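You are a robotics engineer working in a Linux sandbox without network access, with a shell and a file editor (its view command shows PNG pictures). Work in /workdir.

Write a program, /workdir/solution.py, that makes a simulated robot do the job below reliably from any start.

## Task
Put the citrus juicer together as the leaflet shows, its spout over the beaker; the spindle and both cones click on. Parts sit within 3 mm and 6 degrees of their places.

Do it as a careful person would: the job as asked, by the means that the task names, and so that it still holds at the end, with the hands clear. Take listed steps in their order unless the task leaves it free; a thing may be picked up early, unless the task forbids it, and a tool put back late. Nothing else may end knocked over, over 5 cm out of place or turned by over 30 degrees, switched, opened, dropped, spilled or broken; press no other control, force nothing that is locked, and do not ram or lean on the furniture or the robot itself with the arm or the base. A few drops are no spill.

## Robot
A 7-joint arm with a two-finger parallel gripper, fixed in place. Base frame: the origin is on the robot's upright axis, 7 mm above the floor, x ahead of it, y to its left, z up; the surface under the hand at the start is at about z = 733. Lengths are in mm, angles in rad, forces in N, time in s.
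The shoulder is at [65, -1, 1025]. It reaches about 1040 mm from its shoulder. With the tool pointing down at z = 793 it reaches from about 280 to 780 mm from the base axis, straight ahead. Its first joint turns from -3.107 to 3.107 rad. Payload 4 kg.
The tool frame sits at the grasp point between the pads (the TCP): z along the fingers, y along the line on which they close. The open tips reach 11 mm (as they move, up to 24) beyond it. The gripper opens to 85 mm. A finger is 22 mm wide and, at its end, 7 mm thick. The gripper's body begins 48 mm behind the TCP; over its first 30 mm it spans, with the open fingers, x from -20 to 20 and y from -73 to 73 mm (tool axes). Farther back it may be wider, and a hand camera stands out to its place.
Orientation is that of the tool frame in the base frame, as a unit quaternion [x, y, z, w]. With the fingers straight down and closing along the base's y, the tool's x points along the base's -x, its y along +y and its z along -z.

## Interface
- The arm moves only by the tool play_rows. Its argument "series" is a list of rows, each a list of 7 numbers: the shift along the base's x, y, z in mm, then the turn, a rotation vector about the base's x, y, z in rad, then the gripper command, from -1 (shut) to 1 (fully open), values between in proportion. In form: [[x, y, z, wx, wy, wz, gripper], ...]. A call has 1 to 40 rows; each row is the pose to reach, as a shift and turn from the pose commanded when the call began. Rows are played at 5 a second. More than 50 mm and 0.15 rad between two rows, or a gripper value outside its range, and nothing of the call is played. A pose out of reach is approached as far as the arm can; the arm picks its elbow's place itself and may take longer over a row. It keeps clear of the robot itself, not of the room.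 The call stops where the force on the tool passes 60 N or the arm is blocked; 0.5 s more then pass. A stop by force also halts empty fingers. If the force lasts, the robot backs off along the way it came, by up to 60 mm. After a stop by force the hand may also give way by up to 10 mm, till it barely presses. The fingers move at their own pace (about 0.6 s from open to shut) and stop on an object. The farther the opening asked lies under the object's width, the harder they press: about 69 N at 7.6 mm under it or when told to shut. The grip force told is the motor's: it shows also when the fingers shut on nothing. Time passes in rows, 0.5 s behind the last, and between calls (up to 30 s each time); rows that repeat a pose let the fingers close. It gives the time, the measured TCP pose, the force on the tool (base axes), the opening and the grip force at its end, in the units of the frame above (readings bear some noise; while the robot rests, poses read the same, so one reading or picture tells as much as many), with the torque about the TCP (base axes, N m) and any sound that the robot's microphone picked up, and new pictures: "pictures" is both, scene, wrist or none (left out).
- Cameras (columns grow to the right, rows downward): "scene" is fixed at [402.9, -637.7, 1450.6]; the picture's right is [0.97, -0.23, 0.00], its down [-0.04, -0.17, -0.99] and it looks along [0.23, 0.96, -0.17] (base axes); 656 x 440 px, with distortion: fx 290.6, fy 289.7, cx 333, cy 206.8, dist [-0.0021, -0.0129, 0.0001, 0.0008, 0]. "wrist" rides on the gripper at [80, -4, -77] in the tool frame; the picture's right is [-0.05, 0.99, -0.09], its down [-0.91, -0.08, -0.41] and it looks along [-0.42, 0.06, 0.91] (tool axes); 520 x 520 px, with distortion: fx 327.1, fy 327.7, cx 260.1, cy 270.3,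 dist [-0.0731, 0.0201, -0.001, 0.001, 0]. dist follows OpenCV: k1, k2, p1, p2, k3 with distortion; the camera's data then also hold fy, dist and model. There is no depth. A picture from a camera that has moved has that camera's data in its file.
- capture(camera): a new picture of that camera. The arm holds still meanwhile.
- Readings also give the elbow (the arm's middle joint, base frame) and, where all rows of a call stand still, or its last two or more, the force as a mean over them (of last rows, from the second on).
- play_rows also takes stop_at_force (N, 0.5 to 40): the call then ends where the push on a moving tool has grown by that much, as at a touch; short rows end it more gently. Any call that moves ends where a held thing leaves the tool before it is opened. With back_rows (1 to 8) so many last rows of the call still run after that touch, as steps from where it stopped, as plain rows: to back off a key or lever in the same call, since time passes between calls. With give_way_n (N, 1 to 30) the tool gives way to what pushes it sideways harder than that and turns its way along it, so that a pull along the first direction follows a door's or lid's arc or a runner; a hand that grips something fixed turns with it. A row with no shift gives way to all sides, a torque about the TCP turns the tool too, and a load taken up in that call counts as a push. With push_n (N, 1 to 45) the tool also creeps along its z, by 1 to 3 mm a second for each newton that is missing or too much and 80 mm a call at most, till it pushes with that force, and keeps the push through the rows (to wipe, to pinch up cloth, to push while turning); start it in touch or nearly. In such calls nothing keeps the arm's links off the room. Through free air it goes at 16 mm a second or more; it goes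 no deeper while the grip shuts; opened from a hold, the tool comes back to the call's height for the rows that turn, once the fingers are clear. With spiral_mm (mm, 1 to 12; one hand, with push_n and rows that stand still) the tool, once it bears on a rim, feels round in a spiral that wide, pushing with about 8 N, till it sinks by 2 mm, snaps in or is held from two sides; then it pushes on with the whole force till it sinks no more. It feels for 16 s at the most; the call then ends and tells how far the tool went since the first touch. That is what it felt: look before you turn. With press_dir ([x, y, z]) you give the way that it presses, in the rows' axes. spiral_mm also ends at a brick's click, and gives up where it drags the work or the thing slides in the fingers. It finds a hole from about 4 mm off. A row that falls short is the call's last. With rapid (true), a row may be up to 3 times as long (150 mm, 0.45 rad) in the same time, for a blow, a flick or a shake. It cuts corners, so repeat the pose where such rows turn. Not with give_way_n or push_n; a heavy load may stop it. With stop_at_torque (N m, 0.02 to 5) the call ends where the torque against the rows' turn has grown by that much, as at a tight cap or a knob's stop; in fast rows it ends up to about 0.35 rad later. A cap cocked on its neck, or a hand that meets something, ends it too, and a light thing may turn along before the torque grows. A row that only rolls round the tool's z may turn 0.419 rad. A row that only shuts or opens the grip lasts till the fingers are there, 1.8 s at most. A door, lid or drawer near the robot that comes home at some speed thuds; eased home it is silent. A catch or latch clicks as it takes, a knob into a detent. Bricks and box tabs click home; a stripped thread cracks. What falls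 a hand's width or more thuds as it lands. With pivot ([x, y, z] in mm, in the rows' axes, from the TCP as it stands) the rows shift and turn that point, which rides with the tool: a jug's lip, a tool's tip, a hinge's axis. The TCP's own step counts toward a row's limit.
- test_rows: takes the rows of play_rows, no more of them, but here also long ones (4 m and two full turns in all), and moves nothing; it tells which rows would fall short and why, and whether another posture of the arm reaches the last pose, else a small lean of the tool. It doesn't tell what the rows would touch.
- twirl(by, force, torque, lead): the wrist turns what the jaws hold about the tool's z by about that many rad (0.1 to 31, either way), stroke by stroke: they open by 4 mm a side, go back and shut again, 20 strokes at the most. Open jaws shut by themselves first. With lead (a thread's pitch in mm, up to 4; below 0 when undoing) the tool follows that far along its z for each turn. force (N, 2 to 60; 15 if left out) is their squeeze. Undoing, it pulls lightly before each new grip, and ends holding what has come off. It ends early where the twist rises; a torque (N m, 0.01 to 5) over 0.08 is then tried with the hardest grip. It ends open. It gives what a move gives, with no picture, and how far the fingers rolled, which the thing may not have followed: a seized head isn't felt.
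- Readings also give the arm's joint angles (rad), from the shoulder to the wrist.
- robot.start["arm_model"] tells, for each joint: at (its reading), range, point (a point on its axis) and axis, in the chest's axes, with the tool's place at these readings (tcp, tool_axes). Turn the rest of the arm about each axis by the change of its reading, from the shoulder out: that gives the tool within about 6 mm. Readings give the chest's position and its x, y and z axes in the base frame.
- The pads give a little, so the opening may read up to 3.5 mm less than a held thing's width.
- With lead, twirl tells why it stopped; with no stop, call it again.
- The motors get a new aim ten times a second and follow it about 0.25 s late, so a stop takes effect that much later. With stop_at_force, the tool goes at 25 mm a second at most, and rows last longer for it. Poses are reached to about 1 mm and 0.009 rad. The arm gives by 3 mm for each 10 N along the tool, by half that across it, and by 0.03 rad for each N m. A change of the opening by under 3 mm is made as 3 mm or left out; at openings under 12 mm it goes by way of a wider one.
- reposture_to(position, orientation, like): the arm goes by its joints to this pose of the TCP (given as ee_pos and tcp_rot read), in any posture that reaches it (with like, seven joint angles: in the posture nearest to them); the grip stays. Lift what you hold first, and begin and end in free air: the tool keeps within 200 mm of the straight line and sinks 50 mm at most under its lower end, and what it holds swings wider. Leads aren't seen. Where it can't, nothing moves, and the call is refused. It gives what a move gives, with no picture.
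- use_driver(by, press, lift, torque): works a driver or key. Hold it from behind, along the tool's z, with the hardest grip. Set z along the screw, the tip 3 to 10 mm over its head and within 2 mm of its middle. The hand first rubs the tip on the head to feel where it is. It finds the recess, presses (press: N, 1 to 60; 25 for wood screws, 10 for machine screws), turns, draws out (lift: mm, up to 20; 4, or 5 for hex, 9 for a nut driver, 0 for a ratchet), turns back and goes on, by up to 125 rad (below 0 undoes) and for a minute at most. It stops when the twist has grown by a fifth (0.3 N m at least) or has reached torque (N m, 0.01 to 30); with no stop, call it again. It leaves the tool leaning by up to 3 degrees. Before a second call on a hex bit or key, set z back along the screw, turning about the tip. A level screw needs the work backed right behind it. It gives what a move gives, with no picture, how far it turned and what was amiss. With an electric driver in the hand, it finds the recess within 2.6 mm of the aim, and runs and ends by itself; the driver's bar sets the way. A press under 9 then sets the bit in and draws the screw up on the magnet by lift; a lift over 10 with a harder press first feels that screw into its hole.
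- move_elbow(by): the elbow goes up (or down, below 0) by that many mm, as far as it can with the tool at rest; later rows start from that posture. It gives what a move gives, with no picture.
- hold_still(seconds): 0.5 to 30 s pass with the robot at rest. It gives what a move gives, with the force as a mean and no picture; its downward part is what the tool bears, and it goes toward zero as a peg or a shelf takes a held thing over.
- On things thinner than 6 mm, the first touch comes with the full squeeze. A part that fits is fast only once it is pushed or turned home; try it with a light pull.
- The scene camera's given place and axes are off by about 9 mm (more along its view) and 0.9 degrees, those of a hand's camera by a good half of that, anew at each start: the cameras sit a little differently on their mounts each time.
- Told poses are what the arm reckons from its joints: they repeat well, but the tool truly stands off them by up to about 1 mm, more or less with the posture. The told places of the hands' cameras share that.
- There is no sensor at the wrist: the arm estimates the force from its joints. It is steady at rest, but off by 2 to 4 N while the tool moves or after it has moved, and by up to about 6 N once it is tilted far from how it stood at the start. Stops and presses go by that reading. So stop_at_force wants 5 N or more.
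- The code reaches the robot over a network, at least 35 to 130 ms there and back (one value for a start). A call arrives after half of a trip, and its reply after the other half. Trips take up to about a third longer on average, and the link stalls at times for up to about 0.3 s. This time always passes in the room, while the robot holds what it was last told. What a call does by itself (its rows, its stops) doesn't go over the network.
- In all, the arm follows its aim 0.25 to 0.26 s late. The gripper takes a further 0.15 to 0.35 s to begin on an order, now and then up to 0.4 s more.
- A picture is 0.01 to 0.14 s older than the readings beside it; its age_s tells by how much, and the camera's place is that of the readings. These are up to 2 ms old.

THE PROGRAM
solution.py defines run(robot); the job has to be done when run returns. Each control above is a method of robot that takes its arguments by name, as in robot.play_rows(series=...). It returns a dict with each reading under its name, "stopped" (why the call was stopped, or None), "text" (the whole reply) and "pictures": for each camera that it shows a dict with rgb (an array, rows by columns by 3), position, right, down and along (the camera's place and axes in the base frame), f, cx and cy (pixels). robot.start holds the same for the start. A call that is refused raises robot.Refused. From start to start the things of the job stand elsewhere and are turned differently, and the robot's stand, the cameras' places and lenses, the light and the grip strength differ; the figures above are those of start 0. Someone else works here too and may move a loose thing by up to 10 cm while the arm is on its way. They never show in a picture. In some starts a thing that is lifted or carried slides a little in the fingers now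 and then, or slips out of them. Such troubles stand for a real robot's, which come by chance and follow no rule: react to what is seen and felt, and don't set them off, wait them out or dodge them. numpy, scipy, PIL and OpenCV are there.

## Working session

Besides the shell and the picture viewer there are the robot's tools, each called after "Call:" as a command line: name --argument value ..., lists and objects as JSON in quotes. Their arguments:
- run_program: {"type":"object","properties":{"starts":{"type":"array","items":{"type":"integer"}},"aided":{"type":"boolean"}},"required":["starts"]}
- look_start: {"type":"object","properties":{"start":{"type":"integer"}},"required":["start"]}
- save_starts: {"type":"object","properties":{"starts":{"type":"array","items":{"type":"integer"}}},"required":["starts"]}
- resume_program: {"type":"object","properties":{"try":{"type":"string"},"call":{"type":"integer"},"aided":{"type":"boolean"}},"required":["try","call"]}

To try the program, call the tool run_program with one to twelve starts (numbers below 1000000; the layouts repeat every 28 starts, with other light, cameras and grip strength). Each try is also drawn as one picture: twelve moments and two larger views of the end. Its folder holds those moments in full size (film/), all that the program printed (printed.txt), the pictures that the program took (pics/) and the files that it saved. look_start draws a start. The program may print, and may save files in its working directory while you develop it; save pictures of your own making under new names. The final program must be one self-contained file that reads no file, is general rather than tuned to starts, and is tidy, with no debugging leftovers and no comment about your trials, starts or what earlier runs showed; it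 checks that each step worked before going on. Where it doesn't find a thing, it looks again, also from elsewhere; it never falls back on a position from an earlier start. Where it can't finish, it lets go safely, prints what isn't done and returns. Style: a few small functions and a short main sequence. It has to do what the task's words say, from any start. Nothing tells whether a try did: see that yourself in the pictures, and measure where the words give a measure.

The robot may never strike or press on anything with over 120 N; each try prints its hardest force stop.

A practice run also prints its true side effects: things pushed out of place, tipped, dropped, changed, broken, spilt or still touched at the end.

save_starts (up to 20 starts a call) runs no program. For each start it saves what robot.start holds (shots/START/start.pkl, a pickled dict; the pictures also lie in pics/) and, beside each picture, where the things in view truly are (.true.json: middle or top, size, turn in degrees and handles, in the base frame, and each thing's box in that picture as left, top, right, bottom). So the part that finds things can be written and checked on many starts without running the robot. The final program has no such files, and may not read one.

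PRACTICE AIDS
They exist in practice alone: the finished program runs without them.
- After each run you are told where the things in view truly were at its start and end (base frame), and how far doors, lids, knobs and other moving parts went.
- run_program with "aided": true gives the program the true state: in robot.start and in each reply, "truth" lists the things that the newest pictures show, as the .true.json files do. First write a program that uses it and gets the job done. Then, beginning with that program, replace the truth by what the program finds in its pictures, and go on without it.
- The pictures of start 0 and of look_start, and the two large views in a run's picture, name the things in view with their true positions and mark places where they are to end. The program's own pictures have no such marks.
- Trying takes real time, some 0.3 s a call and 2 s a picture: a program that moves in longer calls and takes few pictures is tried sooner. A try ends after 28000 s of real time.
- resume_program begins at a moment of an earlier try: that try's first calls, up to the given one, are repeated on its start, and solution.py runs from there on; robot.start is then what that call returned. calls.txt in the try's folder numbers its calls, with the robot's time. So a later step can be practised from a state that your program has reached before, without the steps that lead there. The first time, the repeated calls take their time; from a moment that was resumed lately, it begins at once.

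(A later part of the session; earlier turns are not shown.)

```bash
cd /workdir && ls && wc -l src/* && cat src/a_geometry.py src/b_shapes.py src/c_parts.py
```

```text
dev
pics
runs
shots
solution.py
src
start0
   88 src/a_geometry.py
   69 src/b_shapes.py
   66 src/c_parts.py
  228 src/d_vision.py
  140 src/e_arm.py
  224 src/f_scene.py
  230 src/g_job.py
 1045 total
"""Puts the citrus juicer together in the order of its leaflet.

Every part is modelled as solids of revolution and is found by matching their edges and colour
in the hand camera's pictures. Lengths are in mm, angles in rad, poses are 4x4 matrices.
"""
from contextlib import suppress
from dataclasses import dataclass
from functools import cached_property

import cv2
import numpy as np
from scipy.optimize import least_squares
from scipy.spatial.transform import Rotation

X, Y, UP = np.eye(3)


class Trouble(Exception):
    """A step did not work."""


# ---------------------------------------------------------------- geometry

def pose_of(shift=(0, 0, 0), turn=(0, 0, 0)):
    pose = np.eye(4)
    pose[:3, :3] = cv2.Rodrigues(np.array(turn, float))[0]
    pose[:3, 3] = shift
    return pose


def turned(pose, turn, about=None):
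    about = pose[:3, 3] if about is None else about
    return pose_of(about, turn) @ pose_of(-about) @ pose


def raised_to(pose, height):
    return pose_of(UP * max(height - pose[2, 3], 0)) @ pose


def apply(pose, points):
    return points @ pose[:3, :3].T + pose[:3, 3]


def turn_between(start, end):
    return Rotation.from_matrix(end[:3, :3] @ start[:3, :3].T).as_rotvec()


def swing(start, end):
    """The shortest turn that takes one unit vector to another."""
    normal = np.cross(start, end)
    sine = np.linalg.norm(normal)
    return normal / max(sine, 1e-9) * np.arctan2(sine, start @ end)


def tilt_of(pose):
    return np.linalg.norm(swing(pose[:3, 2], UP))


def level(heading):
    return np.array([np.cos(heading), np.sin(heading), np.zeros_like(heading)]).T


def heading_of(vector):
    return np.arctan2(vector[1], vector[0])


def wrap(angle):
    return (angle + np.pi) % (2 * np.pi) - np.pi


def all_round(count):
    return np.arange(count) * 2 * np.pi / count


def apart(one, other):
    return np.linalg.norm(one[:2, 3] - other[:2, 3])


def grid(half, step):
    """Level shifts that fill a square."""
    ticks = np.arange(-(half // step), half // step + 1) * step
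    return np.array([(x, y, 0) for x in ticks for y in ticks], float)


def ramp(value, low, high):
    return np.clip((value - low) / (high - low), 0, 1)


# ---------------------------------------------------------------- the parts

class Solid:
    """A solid of revolution, given by its anticlockwise outline of (radius, height) corners."""

    def __init__(self, colour, *corners, shift=(0, 0, 0), turn=(0, 0, 0)):
        self.colour, self.pose, self.radius = colour, pose_of(shift, turn), max(corners)[0]
        self.inverse = np.linalg.inv(self.pose)
        corners = np.array(corners, float)
        sides = np.roll(corners, -1, 0) - corners
        lengths = np.linalg.norm(sides, axis=1)
        slopes = sides / lengths[:, None]
        self.rings = np.array([(*corner, angle, *before, *after)
                               for corner, before, after in zip(corners, np.roll(slopes, 1, 0), slopes)
                               for angle in all_round(int(10 * corner[0] ** 0.5))])
        counts = np.ceil(2 * lengths / self.radius ** 0.5)
        self.wall = np.array([(*(corner + side * (step + 0.5) / count), *slope)
                              for corner, side, slope, count in zip(corners, sides, slopes, counts)
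                              for step in np.arange(count)])
        section = cv2.fillPoly(np.zeros((260, 160), np.uint8), [np.int32(corners * 2 + (0.5, 4.5))], 1)
        self.section = cv2.erode(section, np.ones((3, 3))) > 0
        z, r = np.random.default_rng(0).choice(np.argwhere(self.section) / 2 - (2, 0), 30).T
        self.core = self.points(r, z, 2.4 * np.arange(30))
        self.hull = self.points(*np.repeat(corners, 16, 0).T, np.tile(all_round(16), len(corners)))

    def points(self, r, z, angle):
        return apply(self.pose, level(angle) * r[:, None] + UP * z[:, None])

    def contains(self, points):
        points = apply(self.inverse, points)
        rows = np.clip(points[..., 2] * 2 + 4.5, 0, 259).astype(int)
        columns = np.clip(np.hypot(points[..., 0], points[..., 1]) * 2 + 0.5, 0, 159).astype(int)
        return self.section[rows, columns]

    def edges(self, eye):
        """Short strokes along the creases, and along the silhouette as seen from eye."""
        eye = apply(self.inverse, eye)
        r, z, angle = self.rings.T[:3]
        sight = np.c_[z - eye[2], level(angle) @ eye - r]
        before, after = self.rings[:, 3:5], self.rings[:, 5:]
        edge = ((before * after).sum(1) < 0.7) | ((before * sight).sum(1) * (after * sight).sum(1) < 0)
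        r, z, angle = self.rings[edge, :3].T
        strokes = [(self.points(r, z, angle), self.points(r, z, angle + 0.01))]
        r, z, dr, dz = self.wall.T
        cosine = (dz * r - dr * (z - eye[2])) / (dz * np.hypot(*eye[:2]) + 1e-9)
        r, z, dr, dz, cosine = np.c_[self.wall, cosine][(abs(cosine) < 1) & (r > 0)].T
        for angle in (heading_of(eye) + np.arccos(cosine), heading_of(eye) - np.arccos(cosine)):
            strokes.append((self.points(r, z, angle), self.points(r + dr, z + dz, angle)))
        return np.concatenate(strokes, 1)


class Shape:
    """Solids and straight edges that are fixed to each other; those behind the screens don't show."""

    def __init__(self, *solids, lines=(), screens=()):
        self.solids, self.screens = solids, solids + screens
        beads = [np.linspace(*line, int(5 + np.linalg.norm(np.subtract(*line)) / 4)) for line in lines]
        self.strokes = [(line[:-1], line[1:]) for line in beads]
        self.hull = np.vstack([solid.hull for solid in solids])
        self.radius, self.height = solids[0].radius, self.hull[:, 2].max()

    def edges(self, eye):
        strokes = np.concatenate([solid.edges(eye) for solid in self.solids] + self.strokes, 1)
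        rays = eye - strokes[0]
        rays /= np.linalg.norm(rays, axis=1)[:, None]
        steps = strokes[0][:, None] + rays[:, None] * np.linspace(1, 12, 56)[:, None] ** 2
        return strokes[:, ~np.any([solid.contains(steps).any(1) for solid in self.screens], axis=0)]


@dataclass(eq=False)
class Part:
    """A part at the nominal size. Its frame is in the middle of its foot."""
    name: str
    shape: Shape
    seat: tuple = (0, 0, 0)     # where it belongs, in the frame of the base
    guide: "Part" = None        # the part that it is lined up with
    sink: float = 0             # how deep it goes in
    short: float = 2.2          # how far over its seat it may be let go
    width: float = 0            # between the fingers
    grip: float = 0             # height of the fingertips
    offset: float = 0           # of the grip from the axis
    squeeze: float = 85         # how far under the width the fingers are asked to go
    least_lean: float = -0.3    # of the fingers
    clicks: bool = False
    pointer: Shape = None       # what stands out from the round shape along x
    seated: Shape = None        # what shows of it in the juicer, if not all

    @property
    def shapes(self):
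        return [self.shape, self.pointer] if self.pointer else [self.shape]


HOUSING = Solid("blue", (0, -0.9), (59.2, -0.9), (60.2, 81.4), (55.9, 97.4), (55.9, 105.5), (51.7, 105.5),
                (51.7, 97.4), (11, 97.4), (11, 115.5), (7, 115.5), (7, 97.4), (0, 97.4))
TRAY = Solid("black", (0, 0), (37, 0), (37, 6), (34.5, 6), (34.5, 11.5), (31.5, 11.5), (31.5, 6), (0, 6), shift=98 * X)
TRAY_SIDES = [((14, 58 * y, 6), (106, 36 * y, 6)) for y in (1, -1)]
NOTCH_SIDES = [((51.7, 7.1 * y, 105.5), (55.7, 7.7 * y, 105.5)) for y in (1, -1)]
PAN = Solid("metal", (0, 0), (29.8, 0), (30, 16), (26.8, 16), (26.8, 3.5), (0, 3.5))
CUP = Solid("green", (0, 0.5), (24, 0.5), (27, 66), (24.5, 66), (22, 3), (0, 3))
SEAL = Solid("orange", (11.8, 0.8), (18, 0.8), (18, 9.8), (11.8, 9.8))
BLOCK = Solid("wood", (14, 20), (22, 20), (22, 24), (14, 24))
BASIN = Solid("pale", (12, 10), (46, 10), (46, 0), (50, 0), (50, 10), (64, 10), (64, 58), (61, 58), (61, 14),
              (14.7, 14), (14.7, 42), (11.7, 42))
SPOUT = Solid("pale", (0, 0), (5.5, 0), (5.5, 27), (4, 31), (0, 33), shift=(61.5, 0, 20), turn=1.72 * Y)
SIEVE = Solid("pale", (15.6, 0), (59.5, 0), (60, 23), (66, 23), (66, 26), (57.3, 26), (56.7, 3), (15.6, 3))
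HUB = Solid("black", (7, 0), (13, 0), (13, 14), (7, 14))
BLADES = [Solid("black", (0, 12), (3, 12), (3, 50), (0, 50), shift=7 * UP, turn=x * np.pi / 2 * Y) for x in (1, -1)]
SMALL_DOME = Solid("green", (0, 0), (20.8, 0), (20.8, 9.5), (17.7, 19.5), (12, 30.5), (6.4, 38), (2, 42), (0, 42))
LARGE_DOME = Solid("orange", (0, 0), (28.8, 0), (28.8, 12.6), (23, 30), (17, 41), (8, 51.6), (2.5, 56), (0, 56))
BELL = Solid("pale", (0, 8), (64, 8), (64, 10), (56, 10), (52.5, 46.5), (40.5, 60), (0, 68.5))
KNOB = Solid("metal", (0, 68.5), (11.7, 68.5), (11.7, 84), (0, 84))


def stem(above):
    return Solid("black", (0, above), (6, above), (6, 81), (0, 81))


BASE = Part("juicer base", Shape(HOUSING), pointer=Shape(TRAY, lines=TRAY_SIDES + NOTCH_SIDES, screens=(HOUSING,)))
DISH = Part("drip dish", Shape(PAN), (98, 0, 6.5), BASE, sink=5, width=60, grip=7)
BEAKER = Part("juice beaker", Shape(CUP), (98, 0, 10.5), DISH, sink=12, width=54, grip=42, squeeze=6)
RING = Part("seal ring", Shape(SEAL), (0, 0, 98), BASE, sink=18, short=15.3, width=8, grip=4, offset=14.2, least_lean=0.6)
SPINDLE = Part("drive spindle", Shape(stem(0)), (0, 0, 98), BASE, sink=18, short=5, width=12, grip=52, clicks=True,
               seated=Shape(stem(56)))
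BOWL = Part("juice bowl", Shape(BASIN), (0, 0, 98), BASE, sink=8, width=29.5, grip=20,
            pointer=Shape(SPOUT, screens=(BASIN,)))
STRAINER = Part("pulp strainer", Shape(SIEVE), (0, 0, 133), BOWL, sink=23, width=10, grip=8, offset=61.3)
PADDLE = Part("pulp paddle", Shape(HUB), (0, 0, 140), SPINDLE, sink=40, width=26, grip=2,
              pointer=Shape(*BLADES, screens=(HUB,)))
LIME_CONE = Part("lime cone", Shape(SMALL_DOME), (0, 0, 155), SPINDLE, sink=25, short=5, width=42, grip=2, clicks=True)
ORANGE_CONE = Part("orange cone", Shape(LARGE_DOME), (0, 0, 155), LIME_CONE, sink=20, short=5, width=58, grip=2, clicks=True)
COVER = Part("dust cover", Shape(BELL, KNOB), (0, 0, 153), STRAINER, sink=6, width=24, grip=71)
LEAFLET_ORDER = [DISH, BEAKER, RING, SPINDLE, BOWL, STRAINER, PADDLE, LIME_CONE, ORANGE_CONE, COVER]
SPINDLE_IN_BLOCK = Shape(stem(24), screens=(BLOCK,))
```

```bash
cd /workdir && cat src/d_vision.py src/e_arm.py
```

```text
# ---------------------------------------------------------------- seeing

LEVEL_SLACK = (5, 5, 0, 0, 0, 0)
FULL_SLACK = (3, 3, 3, 0.1, 0.1, 0.1)


@dataclass
class Calibration:
    """What has to be measured before parts can be told by their size."""
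    mount: np.ndarray       # true pose of the hand camera in the frame of its told pose
    scale: float = 1.0      # size of the parts against the nominal size
    table: float = 740.0    # height of the table top
    cast: tuple = (0, 0, 0)  # logarithm of the colour in which grey shows


def told_pose(picture):
    pose = np.eye(4)
    pose[:3] = np.transpose([picture[key] for key in ("right", "down", "along", "position")])
    return pose


class View:
    """One picture of the hand camera, less what the given convex bodies cover."""

    def __init__(self, picture, calibration, bodies):
        self.lens, self.calibration, self.told = picture, calibration, told_pose(picture)
        self.image = cv2.GaussianBlur(picture["rgb"].astype(np.float32), (0, 0), 0.7)
        self.free = np.pad(np.ones(np.subtract(self.image.shape[:2], 8), np.uint8), 4)
        for body in bodies:
            self.hide(body)
        slope = (cv2.Sobel(self.image, -1, 1, 0) + 1j * cv2.Sobel(self.image, -1, 0, 1)) / 8
        power, doubled = (abs(slope) ** 2).sum(2), (slope ** 2).sum(2)
        self.grain = max(np.sqrt(np.median(power)), 0.7)
        real, imaginary, power = (cv2.GaussianBlur(layer, (0, 0), 0.8) for layer in (doubled.real, doubled.imag, power))
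        self.edge_field = (real + 1j * imaginary) / (power + (2.5 * self.grain) ** 2)

    @cached_property
    def colours(self):
        red, green, blue = (np.log(self.image + 8) - self.calibration.cast).transpose(2, 0, 1)
        light = np.log(self.image.max(2) + 8)
        light -= np.median(light[self.free > 0])
        return {"blue": ramp(np.minimum(blue, green + 0.1) - red, 0.04, 0.2),
                "green": ramp(green - blue, 0.15, 0.4) * ramp(green - red, -0.1, 0.05),
                "orange": ramp(red - blue, 0.35, 0.7) * ramp(red - green, 0.05, 0.25),
                "wood": ramp(red - blue, 0.1, 0.28) * ramp(light, 0, 0.3),
                "metal": ramp(abs(red - blue), 0.4, 0.2),
                "pale": ramp(abs(red - blue), 0.4, 0.2) * ramp(light, -0.8, -0.1),
                "black": ramp(light, -0.1, -0.5)}

    def camera(self):
        return self.told @ self.calibration.mount

    def project(self, points):
        camera, lens = self.camera(), self.lens
        local = (points - camera[:3, 3]) @ camera[:3, :3]
        depth = np.maximum(local[..., 2], 1)
        x, y = local[..., 0] / depth, local[..., 1] / depth
        k1, k2, p1, p2, _ = lens["dist"]
        r2 = np.minimum(x * x + y * y, 2.5)
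        radial = 1 + k1 * r2 + k2 * r2 * r2 + 2 * np.clip(p1 * y + p2 * x, -0.01, 0.01)
        return np.stack([lens["f"] * (x * radial + p2 * r2) + lens["cx"],
                         lens["fy"] * (y * radial + p1 * r2) + lens["cy"]], -1)

    def pixels(self, pose, points, shifts=0):
        """Where points of a shape at that pose show in the picture."""
        return self.project(apply(pose, points * self.calibration.scale) + shifts)

    def index(self, pixels):
        height, width = self.free.shape
        return (np.clip(pixels[..., 1] + 0.5, 0, height - 1).astype(int),
                np.clip(pixels[..., 0] + 0.5, 0, width - 1).astype(int))

    def share_of(self, shape, pose):
        return self.free[self.index(self.pixels(pose, shape.hull))].mean()

    def hide(self, body):
        outline = cv2.convexHull(np.int32(self.project(body)))
        cv2.fillConvexPoly(self.free, outline, 0)
        cv2.polylines(self.free, [outline], True, 0, 7)

    def outline(self, shapes, pose):
        """The edge points of shapes that are in sight: in their frame, as pixels, and their normals."""
        eye = apply(np.linalg.inv(pose), self.camera()[:3, 3]) / self.calibration.scale
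        strokes = np.concatenate([shape.edges(eye) for shape in shapes], 1)
        pixels, ends = self.pixels(pose, strokes)
        normals = (ends - pixels)[:, ::-1] * (1, -1)
        return strokes[0], pixels, normals / (np.linalg.norm(normals, axis=1)[:, None] + 1e-9)

    def agreement(self, shape, pose, shifts):
        """For the edges and for each solid's colour, at each shift of the pose: the points that match and that show."""
        points, _, normals = self.outline([shape], pose)
        some = slice(0, None, len(points) // 70 + 1)
        where = self.index(self.pixels(pose, points[some], shifts[:, None]))
        votes = [((self.edge_field[where] * (normals[some] @ (1, -1j)) ** 2).real, self.free[where])]
        for solid in shape.screens:
            where = self.index(self.pixels(pose, solid.core, shifts[:, None]))
            votes.append((self.colours[solid.colour][where], self.free[where] * 4))
        return [((match * shown).sum(1), shown.sum(1)) for match, shown in votes]

    def pairs(self, shapes, pose, reach):
        """Outline points, each with the picture's edge about within reach pixels, a normal and a weight."""
        points, pixels, normals = self.outline(shapes, pose)
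        offsets = np.arange(-2 * reach - 1, 2 * reach + 1.1, 0.5)
        lines = np.float32(pixels[:, None] + offsets[:, None] * normals[:, None])
        colours = cv2.remap(self.image, lines, None, cv2.INTER_CUBIC)
        slope = np.linalg.norm(colours[:, 2:] - colours[:, :-2], axis=2)
        before, here, after = slope[:, :-2], slope[:, 1:-1], slope[:, 2:]
        peaks = (here >= before) & (here > after) & (here > 2.5 * self.grain)
        merit = peaks * np.sqrt(here) * np.exp(-0.5 * (offsets[2:-2] / reach) ** 2)
        best = np.arange(len(points)), merit.argmax(1)
        bend = np.minimum(before[best] - 2 * here[best] + after[best], -1e-6)
        found = pixels + normals * (offsets[2:-2][best[1]] + (before[best] - after[best]) / bend / 4)[:, None]
        weights = here[best] / np.hypot(here[best], 6 * self.grain)
        keep = peaks.any(1) & (self.free[self.index(pixels)] > 0)
        return points[keep], found[keep], normals[keep], weights[keep]

    def misfit(self, pose, pairs):
        """Distances in pixels between outline points and their edges, with outliers toned down."""
        points, found, normals, weights = pairs
        gaps = ((self.pixels(pose, points) - found) * normals).sum(1)
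        return weights * np.sign(gaps) * np.sqrt(np.log1p((gaps / 0.5) ** 2))


def best_first(entries):
    return sorted(entries, key=lambda entry: -entry[0])


def search(shape, views, poses, shifts):
    """Each pose at its best shift, with a score of up to 1; the best comes first."""
    found = [(0.0, poses[0])]
    for pose in poses:
        results = [view.agreement(shape, pose, shifts) for view in views
                   if view.free[view.index(view.pixels(pose, shape.hull[::23], shifts[::47, None]))].any()]
        if results:
            edges, *colours = (matched / (shown + 15) for matched, shown in np.sum(results, axis=0))
            scores = edges * np.prod(colours, axis=0) ** (1 / len(colours))
            found.append((scores.max(), pose_of(shifts[scores.argmax()]) @ pose))
    return best_first(found)


def refine(shapes, views, pose, slack, frame=None):
    """Fits a pose to the edges; slack is about how far it may shift along and turn about frame's axes."""
    frame = pose_of(pose[:3, 3]) if frame is None else frame
    start, steps = np.linalg.inv(frame) @ pose, np.zeros(6)

    def moved(steps):
        return frame @ pose_of(*(steps * slack).reshape(2, 3)) @ start

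    def misfit(steps):
        return np.concatenate([4 * steps] + [view.misfit(moved(steps), pair) for view, pair in zip(views, pairs)])

    for reach in (3, 2, 1.5, 1):
        pairs = [view.pairs(shapes, moved(steps), reach) for view in views]
        steps = least_squares(misfit, steps, max_nfev=15).x
    return moved(steps)


def closeness(shapes, views, pose):
    """The share of the outline that lies right on an edge."""
    near, shown = 0, 15
    for view in views:
        points, found, _, weights = view.pairs(shapes, pose, 1)
        near += weights @ np.exp(-((view.pixels(pose, points) - found) ** 2).sum(1))
        shown += view.free[view.index(view.outline(shapes, pose)[1])].sum()
    return near / shown


def best_heading(pointer, views, pose):
    """Turns a pose about its own axis till its pointer matches."""
    poses = [pose @ pose_of(turn=UP * angle) for angle in all_round(240)]
    return search(pointer, views, poses, grid(0, 1))[0][1]


def match(shapes, views, poses, shifts, slack=LEVEL_SLACK):
    """The closest fit of a round shape and its pointer, if any, near one of the poses, and its score."""
    def fitted(poses, shapes, slack):
        poses = [refine(shapes, views, pose, slack) for pose in poses]
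        return best_first([(closeness(shapes, views, pose), pose) for pose in poses])

    rough = [pose for score, pose in search(shapes[0], views, poses, shifts)[:8] if score > 0.08]
    if not rough:
        return 0.0, poses[0]
    fits = fitted(rough, shapes[:1], slack)
    neighbours = [pose_of(shift) @ fits[0][1] for shift in grid(2.5, 2.5)]
    fits[0] = fitted(neighbours, shapes[:1], slack)[0]
    for pointer in shapes[1:]:
        fits = fitted([best_heading(pointer, views, pose) for _, pose in fits[:4]], shapes, (*slack[:5], 0.1))
    score, pose = fits[0]
    return score * ramp(search(shapes[-1], views, [pose], grid(0, 1))[0][0], 0, 0.12), pose


def colour_cast(views):
    tones = np.log(np.vstack([view.image[::8, ::8].reshape(-1, 3) for view in views]) + 8)
    tones -= tones.mean(1, keepdims=True)
    return np.median(tones[np.ptp(tones, axis=1) < 0.3], axis=0)


def calibrate(views, base):
    """Fits the camera's mount, the table's height and the parts' size to views of the base; gives its pose."""
    calibration, pairs = views[0].calibration, []
    for view in views:
        sight = view.camera()[:3, 3] - apply(base, 100 * UP)
        shifts = np.vstack([grid(24, 1.5) + sight * share for share in np.linspace(-0.16, 0.16, 17)])
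        alone = search(BASE.shape, [view], [base], shifts)[0][1]
        alone = refine([BASE.shape], [view], alone, (10, 10, 20, 0.02, 0.02, 0))
        pairs.append(view.pairs([BASE.shape], alone, 1.5))

    def adopt(values):
        calibration.mount = pose_of(3 * values[:3], 0.006 * values[3:6])
        calibration.table, calibration.scale = values[8:10]
        return pose_of(values[6:9], UP * values[10])

    def misfit(values):
        pose = adopt(values)
        return np.concatenate([values[:6]] + [view.misfit(pose, pair) for view, pair in zip(views, pairs)])

    def settle(values, shapes):
        for reach in (2, 1.5, 1):
            pairs[:] = [view.pairs(shapes, adopt(values), reach) for view in views]
            values = least_squares(misfit, values, x_scale="jac", max_nfev=30).x
        return values

    values = least_squares(misfit, np.r_[np.zeros(6), base[:3, 3], 1, 0], x_scale="jac", max_nfev=60).x
    values = settle(values, [BASE.shape])
    values[10] = heading_of(best_heading(BASE.pointer, views, adopt(values))[:, 0])
    return adopt(settle(values, BASE.shapes))


# ---------------------------------------------------------------- the arm

SHOULDER = np.array([62.0, 0, 1025])
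LEAST_SPAN = 270        # from the shoulder to the wrist
FULL_SPAN = 722
FULL_TWIST = 2.75       # of the last joint


def fingertip(opening):
    """How far the fingers reach beyond the TCP."""
    return np.sqrt(57 ** 2 - (opening / 2 - 5) ** 2) - 32.5


def hand_bodies(opening):
    """The fingers, their links, the gripper's body and the cameras, as point sets in the tool frame."""
    half, tip = opening / 2, fingertip(opening)
    finger = [((-11, half, tip), (11, half + 7, tip - 12)), ((-11, half, tip - 12), (11, half + 14, tip - 40)),
              ((-19, half, tip - 40), (19, half + 30, tip - 60)), ((-20, 0, -48), (20, 45 + half / 2, -90))]
    boxes = [np.multiply(box, (1, side, 1)) for box in finger for side in (1, -1)]
    boxes += [((-38, -38, -70), (38, 38, -160)), ((62, -16, -80), (96, 16, -115)),
              ((-67, -21, -85), (-35, 21, -125)), ((30, -46, -135), (68, 46, -165))]
    return [np.stack(np.meshgrid(*np.linspace(*box, 3).T), -1).reshape(-1, 3) for box in boxes]


def bearing(position):
    return heading_of(position - SHOULDER)


def distance_out(position):
    return np.linalg.norm((position - SHOULDER)[..., :2], axis=-1)


def wrist_span(tool):
    return np.linalg.norm(apply(tool, -310 * UP) - SHOULDER)


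def wrist_bend(tool):
    """How far the tool is bent down from the line of the forearm, with the elbow up."""
    reach = apply(tool, -310 * UP) - SHOULDER
    span, outward = np.linalg.norm(reach), level(heading_of(reach))
    forearm = np.arcsin(reach[2] / span) - np.arccos(np.clip((span ** 2 + 314 ** 2 - 421 ** 2) / (628 * span), -1, 1))
    return wrap(forearm - np.arctan2(tool[2, 2], tool[:3, 2] @ outward))


def pointing_down(position, heading, lean=0.0):
    """A tool pose with the camera's side toward heading, and the fingers leaning that way."""
    return pose_of(position, UP * heading) @ pose_of(turn=-lean * Y) @ pose_of(turn=np.pi * X)


def within_reach(tool, about=None):
    """Leans the tool outward or inward as far as the arm needs."""
    for _ in range(60):
        excess = wrist_span(tool) - np.clip(wrist_span(tool), LEAST_SPAN, FULL_SPAN)
        if not excess:
            break
        tool = turned(tool, 0.02 * np.sign(excess) * level(bearing(tool[:3, 3]) - np.pi / 2), about)
    return tool


def to_polar(tool, twist=0.0):
    """Distance, bearing, height, twist of the last joint (the one near that given) and lean of a tool pose."""
    lean, toward = swing(-UP, tool[:3, 2]), bearing(tool[:3, 3])
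    twist += wrap(heading_of(turned(tool, -lean)[:, 0]) - toward - twist)
    return np.array([distance_out(tool[:3, 3]), toward, tool[2, 3], twist, *lean])


def from_polar(distance, toward, height, twist, *lean):
    position = SHOULDER * (1, 1, 0) + distance * level(toward) + height * UP
    return turned(pointing_down(position, toward + twist), lean)


def eased_path(start, end):
    """Poses between two polar poses, round the shoulder, in steps that the arm can take."""
    for count in range(1, 400, 2):
        shares = 0.5 - 0.5 * np.cos(np.linspace(0, np.pi, count + 1))
        path = [within_reach(from_polar(*(start + share * (end - start)))) for share in shares]
        if all(np.linalg.norm((b - a)[:3, 3]) < 40 and np.linalg.norm(turn_between(a, b)) < 0.14
               for a, b in zip(path, path[1:])):
            break
    return path[1:]


class Arm:
    def __init__(self, robot):
        self.robot, self.reply, self.opening, self.clicked = robot, robot.start, 85, False
        self.camera = np.linalg.inv(self.tool) @ told_pose(robot.start["pictures"]["wrist"])

    @property
    def tool(self):
        return pose_of(self.reply["ee_pos"], Rotation.from_quat(self.reply["tcp_rot"]).as_rotvec())

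    @property
    def width(self):
        return self.reply["gripper_width"]

    def play(self, path, **options):
        """Goes through the poses; tells whether a touch ended it."""
        start = self.tool
        for first in range(0, len(path), 40):
            piece = path[first:first + 40]
            rows = [np.r_[(pose - start)[:3, 3], turn_between(start, pose), self.opening / 42.5 - 1].tolist()
                    for pose in piece]
            self.reply, start = self.robot.play_rows(series=rows, **options), piece[-1]
            self.clicked |= any(line.startswith("heard") and ("snap" in line or "click" in line)
                                for line in self.reply["text"].splitlines())
            if "as much as was asked" in self.reply["text"]:
                return True
            if self.reply["stopped"] or "out of reach" in self.reply["text"]:
                raise Trouble(self.reply["stopped"] or "a pose is out of reach")
        return False

    def go(self, *poses, **options):
        """Moves through free air by way of the poses and comes to rest."""
        stops = [to_polar(self.tool, self.reply["joint angles"][6])] + [to_polar(pose) for pose in poses]
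        path = [pose for start, end in zip(stops, stops[1:]) for pose in eased_path(start, end)]
        self.play(path + path[-1:] * 2, **options)

    def feel_down(self, depth, force=8, step=2.0):
        """Goes straight down till a touch; gives the depth that is left."""
        start = self.tool
        depths = np.linspace(0, depth, int(abs(depth) / step) + 2)[1:]
        self.play([pose_of(-UP * down) @ start for down in depths], stop_at_force=force)
        return depth - (start - self.tool)[2, 3]

    def straighten(self):
        """Brings the elbow back up where it has drifted aside."""
        if abs(self.reply["joint angles"][2]) > 0.5:
            with suppress(self.robot.Refused):
                self.reply = self.robot.move_elbow(by=300)

    def viewpoint(self, target, twist, lean, distance=0.0):
        """The tool pose from which the camera has the target before it at that distance."""
        sight = apply(self.camera, distance * np.array([0, -0.2, 1]))
        return within_reach(pointing_down(target, bearing(target) + twist, lean) @ pose_of(-sight), target)

    def set_fingers(self, opening):
        self.opening = float(np.clip(opening, 0, 85))
        self.play([self.tool] * 4)
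```

```bash
cd /workdir && cat src/f_scene.py
```

```text
# ---------------------------------------------------------------- keeping track of the parts

FOUND = 0.4     # least score of a match


class Scene:
    """Where the parts are: loose, in the hand or fitted."""

    def __init__(self, arm):
        self.arm, self.calibration = arm, Calibration(np.eye(4))
        self.poses, self.fitted = {}, [BASE]
        self.homes = {}     # where each part last lay on the table
        self.held, self.in_hand = None, None

    @property
    def scale(self):
        return self.calibration.scale

    @property
    def table(self):
        return self.calibration.table

    @property
    def loose(self):
        return [part for part in LEAFLET_ORDER if part not in self.fitted and part is not self.held]

    @property
    def anchor(self):
        """The uppermost wide part of the juicer."""
        return [part for part in self.fitted if part.shape.radius > 50][-1]

    def body(self, part, pose=None):
        hull = np.vstack([shape.hull for shape in part.shapes])
        return apply(self.poses[part] if pose is None else pose, hull * self.scale)

    def seat(self, part):
        seat = self.poses[BASE] @ pose_of(np.multiply(part.seat, self.scale), UP * np.pi / 2 * (part is PADDLE))
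        if part.guide is not BASE:
            seat[:2, 3] = self.poses[part.guide][:2, 3]
        return seat

    def obstacles(self, parts):
        """Upright cylinders round the parts' solids, as rows of x, y, radius and top."""
        rows = []
        for part in parts:
            for solid in sum((shape.solids for shape in part.shapes), ()):
                points = apply(self.poses[part], solid.hull * self.scale)
                middle, radius = cv2.minEnclosingCircle(np.float32(points[:, :2]))
                rows.append((*middle, radius, points[:, 2].max()))
        return np.array(rows)

    def way_to(self, tool):
        """Up, across above all the parts, and down."""
        hang = 40
        if self.held:
            hang = max(pose[2, 3] - self.body(self.held, pose @ self.in_hand)[:, 2].min()
                       for pose in (tool, self.arm.tool))
        height = max((self.body(part)[:, 2].max() for part in self.poses), default=self.table + 200) + hang + 25
        return raised_to(self.arm.tool, height), raised_to(tool, height), tool

    def look(self, *way):
        self.arm.go(*way, pictures="wrist")
        fingers = [apply(self.arm.tool, body) for body in hand_bodies(self.arm.width)[:8]]
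        view = View(self.arm.reply["pictures"]["wrist"], self.calibration, fingers)
        if self.held:
            self.see_held(view)
        return view

    def look_down(self, eye):
        view = self.look(*self.way_to(self.arm.viewpoint(eye, 0, 0.35))[:2])
        self.arm.straighten()
        return view

    def look_round(self, position, height):
        """From above and from three sides, since a spout may hide and a flat top may glare."""
        sides = level(bearing(position) + np.array([1, 3, 5]) * np.pi / 3)
        return [self.look_down(position + height * (UP + 0.22 * side)) for side in sides]

    def sweep(self, bearings, distance):
        if abs(bearings[-1] - bearing(self.arm.tool[:3, 3])) < abs(bearings[0] - bearing(self.arm.tool[:3, 3])):
            bearings = bearings[::-1]
        return [self.look_down(from_polar(distance, toward, self.table + 470, 0, 0, 0, 0)[:3, 3]) for toward in bearings]

    def tiles(self, middle, radius):
        return [pose_of((middle + shift) * (1, 1, 0) + UP * self.table) for shift in grid(radius, 80)
                if np.linalg.norm(shift) <= radius + 40 and 190 < distance_out(middle + shift) < 980]

    def survey(self):
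        """Finds the base, calibrates on it, and finds the other parts round it."""
        for distance in (640, 540, 720):
            views = self.sweep(np.linspace(-1.6, 1.6, 8), distance)
            self.calibration.cast = colour_cast(views)
            shifts = np.vstack([grid(40, 3) + UP * rise for rise in (-24, 0, 24)])
            score, base = max((search(BASE.shape, [view], self.tiles(view.told[:3, 3], 320), shifts)[0]
                               for view in views), key=lambda entry: entry[0])
            if score > 0.2:
                break
        else:
            raise Trouble("the juicer base is nowhere to be seen")
        base[2, 3] = self.table
        for stance in ((2.5, 0.1, 200), (1.3, 0.45, 280), (0, -0.1, 220), (0, 0.7, 240), (-1.3, 0, 200), (-2.5, 0.3, 280)):
            views.append(self.look(self.arm.viewpoint(apply(base, 100 * UP), *stance)))
        self.poses[BASE] = calibrate([view for view in views if view.share_of(BASE.shape, base) > 0.8], base)
        self.identify(views, {part: self.tiles(base[:3, 3], 560) for part in self.loose})

    def best_match(self, part, views, tiles):
        if part is SPINDLE:
            return match([SPINDLE_IN_BLOCK], views, [tile @ pose_of(4 * UP) for tile in tiles], grid(40, 2))
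        return match(part.shapes, views, tiles, grid(40, 2))

    def identify(self, views, places):
        """Looks for each part at its places on the table; tells which it found."""
        matches = [(*self.best_match(part, views, tiles), part) for part, tiles in places.items()]
        known = list(self.fitted)
        for score, pose, part in best_first(matches):
            taken = self.obstacles(known)
            if score > FOUND and all(np.linalg.norm(taken[:, :2] - pose[:2, 3], axis=1) > taken[:, 2]):
                self.poses[part] = self.homes[part] = pose
                known.append(part)
        return known

    def find_on_table(self, part):
        """Looks for a part and its neighbours round the place where it was last."""
        views = self.look_round(self.poses[part][:3, 3] * (1, 1, 0) + UP * self.table, 330)
        shown = [other for other in self.loose if other in self.poses and
                 (other is part or max(view.share_of(other.shape, self.poses[other]) for view in views) > 0.8)]
        return part in self.identify(views, {other: self.tiles(self.poses[other][:3, 3], 160) for other in shown})

    def find_on_juicer(self, part):
        """Looks for a part in its seat, or caught above it."""
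        seat, shapes = self.seat(part), [part.seated] if part.seated else part.shapes
        views = self.look_round(seat[:3, 3], 230)
        score, pose = match(shapes, views, [seat], grid(0, 1), (2, 2, 3, 0.02, 0.02, 0))
        tilts = np.array([1, 2, 3]) * (0.22 if part is RING else 0.1)
        tilted = [seat] + [turned(seat, tilt * axis) for tilt in tilts for axis in level(all_round(12))]
        shifts = np.vstack([grid(9, 1.5) + UP * rise for rise in range(3, int(part.sink) + 12, 3)])
        other_score, other_pose = match(shapes, views, tilted, shifts, FULL_SLACK)
        self.checked = [score, other_score]
        if 0.9 * other_score > score:
            score, pose = other_score, other_pose
        if score > FOUND:
            self.poses[part] = pose
        self.checked += [pose, seat]
        return score > FOUND

    def is_seated(self, part):
        pose, seat = self.poses[part], self.seat(part)
        rise = abs(pose - seat)[2, 3] + tilt_of(pose) * part.shape.radius
        return apart(pose, seat) < 4 and rise < 3 + 4 * part.clicks

    def accept(self, part):
        """From now on the part belongs to the juicer."""
        seat = self.seat(part)
        seat[:2, 3] = apply(self.poses[part], (part.seated or part.shape).hull.mean(0))[:2]
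        self.poses[part] = seat
        self.fitted.append(part)

    def locate(self, part):
        """Looks for a loose part where it was last, and all over the table if it has gone."""
        if part in self.poses and apart(self.poses[part], self.seat(part)) < 20 and self.find_on_juicer(part):
            return
        if part in self.poses and self.find_on_table(part) or self.find_on_juicer(part):
            return
        base = self.poses[BASE][:3, 3]
        for distance in (640, 480):
            views = self.sweep(np.clip(bearing(base) + np.linspace(-0.8, 0.8, 5), -1.7, 1.7), distance)
            if part in self.identify(views, {other: self.tiles(base, 640) for other in self.loose}):
                if self.find_on_table(part):
                    return
        raise Trouble(f"the {part.name} is nowhere to be seen")

    def locate_juicer(self):
        anchor, last = self.anchor, self.poses[self.anchor]
        views = self.look_round(apply(last, UP * anchor.shape.height), 270)
        score, pose = match(anchor.shapes, views, [pose_of(shift) @ last for shift in grid(80, 80)], grid(40, 2))
        if score < 0.3:
            raise Trouble("the juicer is nowhere to be seen")
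        self.move_juicer(pose @ np.linalg.inv(last))

    def track(self, part, shape, view):
        """The level shift of a part from where it was last seen, if it is still about there."""
        last = self.poses[part]
        score, pose = match([shape], [view], [pose_of(shift) @ last for shift in grid(7.5, 1.5)], grid(0, 1))
        self.track_score = score
        if score < 0.3:
            raise Trouble(f"the {part.name} is not where it was")
        return pose @ np.linalg.inv(last)

    def track_juicer(self, view, guide):
        landmark = guide if guide is DISH else self.anchor
        self.move_juicer(self.track(landmark, landmark.shape, view))
        if guide is not landmark:
            self.poses[guide] = refine([guide.seated or guide.shape], [view], self.poses[guide], (1, 1, 0, 0, 0, 0))

    def move_juicer(self, motion):
        for part in self.fitted:
            self.poses[part] = motion @ self.poses[part]

    def gap(self):
        """How high the held part is over its seat."""
        return (self.arm.tool @ self.in_hand - self.seat(self.held))[2, 3]

    def fingers_fit(self, part):
        return abs(part.width * self.scale - 1 - self.arm.width) < 3.5

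    def release(self):
        self.poses[self.held], self.held = self.arm.tool @ self.in_hand, None

    def see_held(self, view):
        """Measures how the held part sits in the fingers, and leaves it out of the view."""
        if not self.fingers_fit(self.held):
            raise Trouble(f"the {self.held.name} is not in the fingers")
        part, tool = self.held, self.arm.tool
        pads = tool @ pose_of(UP * (fingertip(self.arm.width) - 11))
        pads = turned(pads, swing(pads[:3, 2], -UP))
        droops = np.linspace(-0.35, 0.35, 29) if part.offset else [0]
        poses = [turned(tool @ self.in_hand, pads[:3, 0] * droop, pads[:3, 3]) for droop in droops]
        score, pose = search(part.shape, [view], poses, UP * np.arange(-12, 4, 0.5)[:, None])[0]
        self.held_score = score
        pose = refine(part.shapes, [view], pose, (1, 1, 2, 0.03, 0.03, 0.05 * (part is PADDLE)), pads)
        self.in_hand = np.linalg.inv(tool) @ pose
        view.hide(apply(pose, part.shape.hull * self.scale))
```

```bash
cd /workdir && cat src/g_job.py; cat dev/wrap.py; cat dev/build.sh
```

```text
# ---------------------------------------------------------------- choosing a grip

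UNFIT = 100     # cost of a pose that the arm can't take


def opening_for(scene, part):
    return part.width * scene.scale + 14


def awkwardness(tool):
    """The cost of a tool pose for the arm."""
    span, bend, (distance, _, _, twist, *_) = wrist_span(tool), wrist_bend(tool), to_polar(tool)
    return (UNFIT * (span > FULL_SPAN or abs(twist) > FULL_TWIST or bend > 1.9) + 0.3 * abs(twist) + 10 * max(0, 0.4 - bend)
            + (max(0, span - 690) ** 2 + max(0, 300 - span) ** 2 + max(0, 270 - distance) ** 2) / 200)


def crowding(scene, tool, hand, obstacles, position):
    """The cost of coming near the obstacles, or the leaflet, which leans back from beyond the parts."""
    points = apply(tool, hand)
    aside = np.linalg.norm(points[:, None, :2] - obstacles[:, :2], axis=2) - obstacles[:, 2]
    gap = np.maximum(aside, points[:, 2:] - obstacles[:, 3]).min()
    beyond = distance_out(points) - max(distance_out(position) + 45, 600) - 0.5 * (points[:, 2] - scene.table)
    return (max(0, 20 - gap) ** 2 + max(0, beyond.max()) ** 2) / 40 + 10 * max(0, 4 - gap)


def hover_pose(scene, part, tool):
    """From here the camera sees the seat past the held part."""
    back = (40 + 0.6 * part.shape.radius) * np.cross(UP, tool[:3, 1])
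    rise = scene.body(scene.fitted[-1])[:, 2].max() - scene.seat(part)[2, 3]
    return pose_of(UP * max(rise, 40) - back) @ tool


def best_placing(scene, part, in_hand, place):
    """The cheapest tool pose that brings a part which is held like this to its place, and its cost."""
    hand = np.vstack(hand_bodies(opening_for(scene, part)))
    obstacles = scene.obstacles([other for other in scene.poses if other is not part])
    obstacles = obstacles[np.linalg.norm(obstacles[:, :2] - place[:2, 3], axis=1) > 60]
    options = []
    for spin in [0.0] if part is BOWL else all_round(36):
        tool = place @ pose_of(turn=UP * spin) @ np.linalg.inv(in_hand)
        cost = (awkwardness(pose_of(UP * (part.sink + 30)) @ tool) + 0.05 * awkwardness(hover_pose(scene, part, tool))
                + crowding(scene, tool, hand, obstacles, place[:3, 3]))
        options.append((cost + 20 * (part is PADDLE and abs(np.sin(spin)) > 0.01), tool))
    return min(options, key=lambda option: option[0])


def grip_on(scene, part, spin, lean, side):
    """The tool pose of a grip, in the part's frame."""
    height = part.grip * scene.scale + 11 * (abs(np.sin(lean)) + np.cos(lean))
    pads = pointing_down(UP * height, spin, lean)
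    return pads @ pose_of((0, side * part.offset * scene.scale, 11 - fingertip(part.width * scene.scale)))


def best_grip(scene, part):
    """The grip that suits both the part's place and its seat, and its cost."""
    pose, hand = scene.poses[part], np.vstack(hand_bodies(opening_for(scene, part)))
    obstacles = scene.obstacles([other for other in scene.poses if other is not part])
    spins = [spin for spin in all_round(36) if part is not PADDLE or abs(np.sin(spin)) < 0.55]
    options = []
    for lean in np.arange(part.least_lean, 0.81, 0.1):
        for side in (1, -1) if part.offset else (0,):
            picks = []
            for spin in spins:
                grip = grip_on(scene, part, spin, lean, side)
                cost = max(awkwardness(pose @ grip), awkwardness(pose_of(UP * 45) @ pose @ grip))
                picks.append((cost + crowding(scene, pose @ grip, hand, obstacles, pose[:3, 3]), grip))
            for cost, grip in picks if part.pointer else [min(picks, key=lambda pick: pick[0])]:
                cost += best_placing(scene, part, np.linalg.inv(grip), scene.seat(part))[0]
                options.append((cost + max(6 * lean, -12 * lean), grip))
    return min(options, key=lambda option: option[0])


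# ---------------------------------------------------------------- the job

def pick_up(scene, part, grip):
    arm = scene.arm
    arm.opening = min(opening_for(scene, part), 85)
    above = pose_of(UP * ((part.shape.height - part.grip) * scene.scale + 15))
    view = scene.look(*scene.way_to(above @ scene.poses[part] @ grip))
    pose = scene.track(part, SPINDLE_IN_BLOCK if part is SPINDLE else part.shape, view) @ scene.poses[part]
    scene.poses[part] = pose
    arm.go(above @ pose @ grip)
    if arm.feel_down(above[2, 3], force=10, step=4) > 4:
        raise Trouble(f"the hand met something above the {part.name}")
    arm.set_fingers(part.width * scene.scale - part.squeeze)
    if not scene.fingers_fit(part):
        raise Trouble(f"the fingers missed the {part.name}")
    scene.held, scene.in_hand = part, np.linalg.inv(arm.tool) @ scene.poses.pop(part)


def line_up(scene, part):
    """Carries the part to the juicer, looks at both and holds it just over its seat; gives the pose it is to take."""
    arm, tool = scene.arm, best_placing(scene, part, scene.in_hand, scene.seat(part))[1]
    spin = np.linalg.inv(scene.seat(part)) @ tool @ scene.in_hand
    scene.track_juicer(scene.look(*scene.way_to(hover_pose(scene, part, tool))[:2]), part.guide)
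    if tilt_of(tool @ scene.in_hand) > 0.15 + 0.2 * (part is RING):
        raise Trouble(f"the {part.name} hangs askew in the fingers")
    arm.go(*scene.way_to(scene.seat(part) @ spin @ np.linalg.inv(scene.in_hand))[:2])
    arm.feel_down(scene.gap() - part.sink * scene.scale - 6, force=10, step=4)
    if part is RING:
        scene.track_juicer(scene.look(arm.tool), BASE)
    return scene.seat(part) @ spin


def nudges(part):
    """Small shifts of a seat; for the keyed bowl, also turns."""
    shifts = [size * level(step * np.pi / 3) for size in (0, 1, 2) for step in ((0, 3, 1, 4, 2, 5) if size else (0,))]
    turns = (0, 0.035, -0.035) if part is BOWL else (0,)
    return [pose_of(shift, UP * turn) for shift in shifts for turn in turns]


def lower_into_seat(scene, part, seat):
    """Lowers the part by touch; where it lands on a rim, tries again a little to the side."""
    arm, allowed = scene.arm, part.short * scene.scale
    for nudge in nudges(part):
        arm.go(raised_to(seat @ nudge @ np.linalg.inv(scene.in_hand), arm.tool[2, 3] + 3))
        before = np.inf
        while allowed < scene.gap() < before - 1:
            force, before = 8 if before == np.inf else 12, scene.gap()
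            arm.feel_down(before + force, force, step=1.5)
        if scene.gap() > allowed or part is RING:
            scene.look(arm.tool)
        if scene.gap() <= allowed:
            return
    raise Trouble(f"the {part.name} does not go in")


def level_ring(scene):
    """Hooks the high side of a ring that has tipped on its boss outward, then pushes it down astride the boss."""
    arm, low = scene.arm, heading_of(scene.poses[RING][:3, 2])
    top = apply(scene.seat(RING), UP * (RING.sink * scene.scale + fingertip(0)))

    def go_to(position, heading, opening):
        arm.go(scene.way_to(arm.tool)[0])
        arm.set_fingers(opening)
        arm.go(*scene.way_to(min((pointing_down(position, heading + flip) for flip in all_round(2)), key=awkwardness)))

    go_to(top + 3 * UP + 26 * level(low), low, 0)
    arm.play([pose_of(-way * level(low)) @ arm.tool for way in range(1, 36)], stop_at_force=6)
    go_to(top + 20 * UP, low + np.pi / 2, 22 * scene.scale + 4)
    arm.feel_down(28, force=15)
    arm.go(scene.way_to(arm.tool)[0])


def let_go(scene):
    """Opens the fingers a little and draws the hand up."""
    arm = scene.arm
    if scene.held:
        scene.release()
    arm.set_fingers(arm.width + 16)
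    arm.go(scene.way_to(arm.tool)[0])


def free_hand(scene):
    """Sets what the hand still holds back on the table."""
    arm = scene.arm
    for _ in range(3):
        with suppress(Trouble):
            if scene.held and scene.fingers_fit(scene.held):
                home = scene.homes[scene.held]
                scene.look(*scene.way_to(best_placing(scene, scene.held, scene.in_hand, home)[1])[:2])
                arm.go(pose_of(50 * UP) @ best_placing(scene, scene.held, scene.in_hand, home)[1])
                arm.feel_down(54)
            return let_go(scene)


def touch_with_tips(scene, point):
    arm, above = scene.arm, point + 12 * UP
    arm.set_fingers(0)
    arm.go(*scene.way_to(within_reach(pointing_down(above, bearing(above)) @ pose_of(-UP * fingertip(0)), above)))
    arm.feel_down(24, step=1.5)


def click_home(scene, part):
    """Presses on the part's top with the shut fingers, harder step by step, till it clicks."""
    arm = scene.arm
    touch_with_tips(scene, apply(scene.poses[part], UP * part.shape.height * scene.scale))
    pressed = 0
    while not arm.clicked and arm.reply["ft_force"][2] < 49 and pressed < 36:
        arm.play([pose_of(-3 * UP) @ arm.tool])
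        pressed += 3
    arm.go(pose_of(UP * (pressed + 20)) @ arm.tool)
    if not arm.clicked:
        raise Trouble(f"the {part.name} does not click on")


def fit(scene, part):
    arm = scene.arm
    arm.opening = 85
    scene.locate(part)
    if not scene.is_seated(part):
        if part is RING and apart(scene.poses[part], scene.seat(part)) < 12:
            level_ring(scene)
        else:
            pick_up(scene, part, best_grip(scene, part)[1])
            seat = line_up(scene, part)
            arm.clicked = False
            lower_into_seat(scene, part, seat)
            let_go(scene)
        arm.opening = 85
        if not (scene.find_on_juicer(part) and scene.is_seated(part)):
            raise Trouble(f"the {part.name} is not in its seat")
    if part.clicks and not arm.clicked:
        click_home(scene, part)
    scene.accept(part)


def fit_patiently(scene, part):
    for attempt in range(6):
        try:
            if attempt:
                scene.locate_juicer()
            return fit(scene, part)
        except Trouble as trouble:
            print(f"Fitting the {part.name}: {trouble}")
            free_hand(scene)
    raise Trouble(f"the {part.name} could not be fitted")


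def run(robot):
    scene = Scene(Arm(robot))
    try:
        scene.survey()
        for part in LEAFLET_ORDER:
            fit_patiently(scene, part)
        scene.arm.go(pose_of(60 * UP) @ scene.arm.tool)
        print("The juicer is put together.")
    except (Trouble, robot.Refused) as trouble:
        free_hand(scene)
        print(f"Stopped: {trouble}. Not fitted: {', '.join(part.name for part in scene.loose)}.")


# ---- development wrapper
import pickle, inspect, traceback, time
NAMES={'juicer base':BASE,'drip dish':DISH,'juice beaker':BEAKER,'seal ring':RING,'drive spindle':SPINDLE,'spouted juice bowl':BOWL,'pulp strainer':STRAINER,'pulp paddle':PADDLE,'small lime cone':LIME_CONE,'large orange cone':ORANGE_CONE,'dust cover':COVER}
_scene=[]
_init=Scene.__init__
def _i(self,*a): _init(self,*a); _scene.append(self)
Scene.__init__=_i
class Spy:
    def __init__(s,r): s.r,s.start,s.Refused,s.log=r,r.start,r.Refused,[dict(r.start,where=['start'],part='')]
    def state(s):
        if _scene:
            c=_scene[0];s.log[-1]['state']=dict(poses={p.name:q.copy() for p,q in c.poses.items()},held=c.held and c.held.name,in_hand=c.in_hand,cal=(c.calibration.mount,c.scale,c.table,c.calibration.cast),homes={p.name:q.copy() for p,q in c.homes.items()},fitted=[p.name for p in c.fitted],checked=c.__dict__.pop('checked',None),held_score=c.__dict__.pop('held_score',None),track_score=c.__dict__.pop('track_score',None))
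    def __getattr__(s,name):
        def f(**kw):
            s.state();r=getattr(s.r,name)(**kw);fr=inspect.currentframe().f_back;w=[];part=''
            while fr and fr.f_code.co_name!='run':
                w.append(fr.f_code.co_name);part=getattr(fr.f_locals.get('part'),'name',part);fr=fr.f_back
            s.log.append(dict(r,where=w,part=part,kw=kw,call=name));return r
        return f
_run=run
def run(robot):
    s=Spy(robot);t=time.time()
    try: _run(s)
    except Exception: print(traceback.format_exc()[-900:])
    s.state();pickle.dump(s.log,open('log.pkl','wb'));print('calls',len(s.log),'real',round(time.time()-t),'cpu',round(time.process_time()))
#!/bin/bash
cd /workdir; cat src/*.py > solution.py; [ "$1" = final ] || cat dev/wrap.py $2 >> solution.py; python -m py_compile solution.py; rm -rf __pycache__; wc -l solution.py
```

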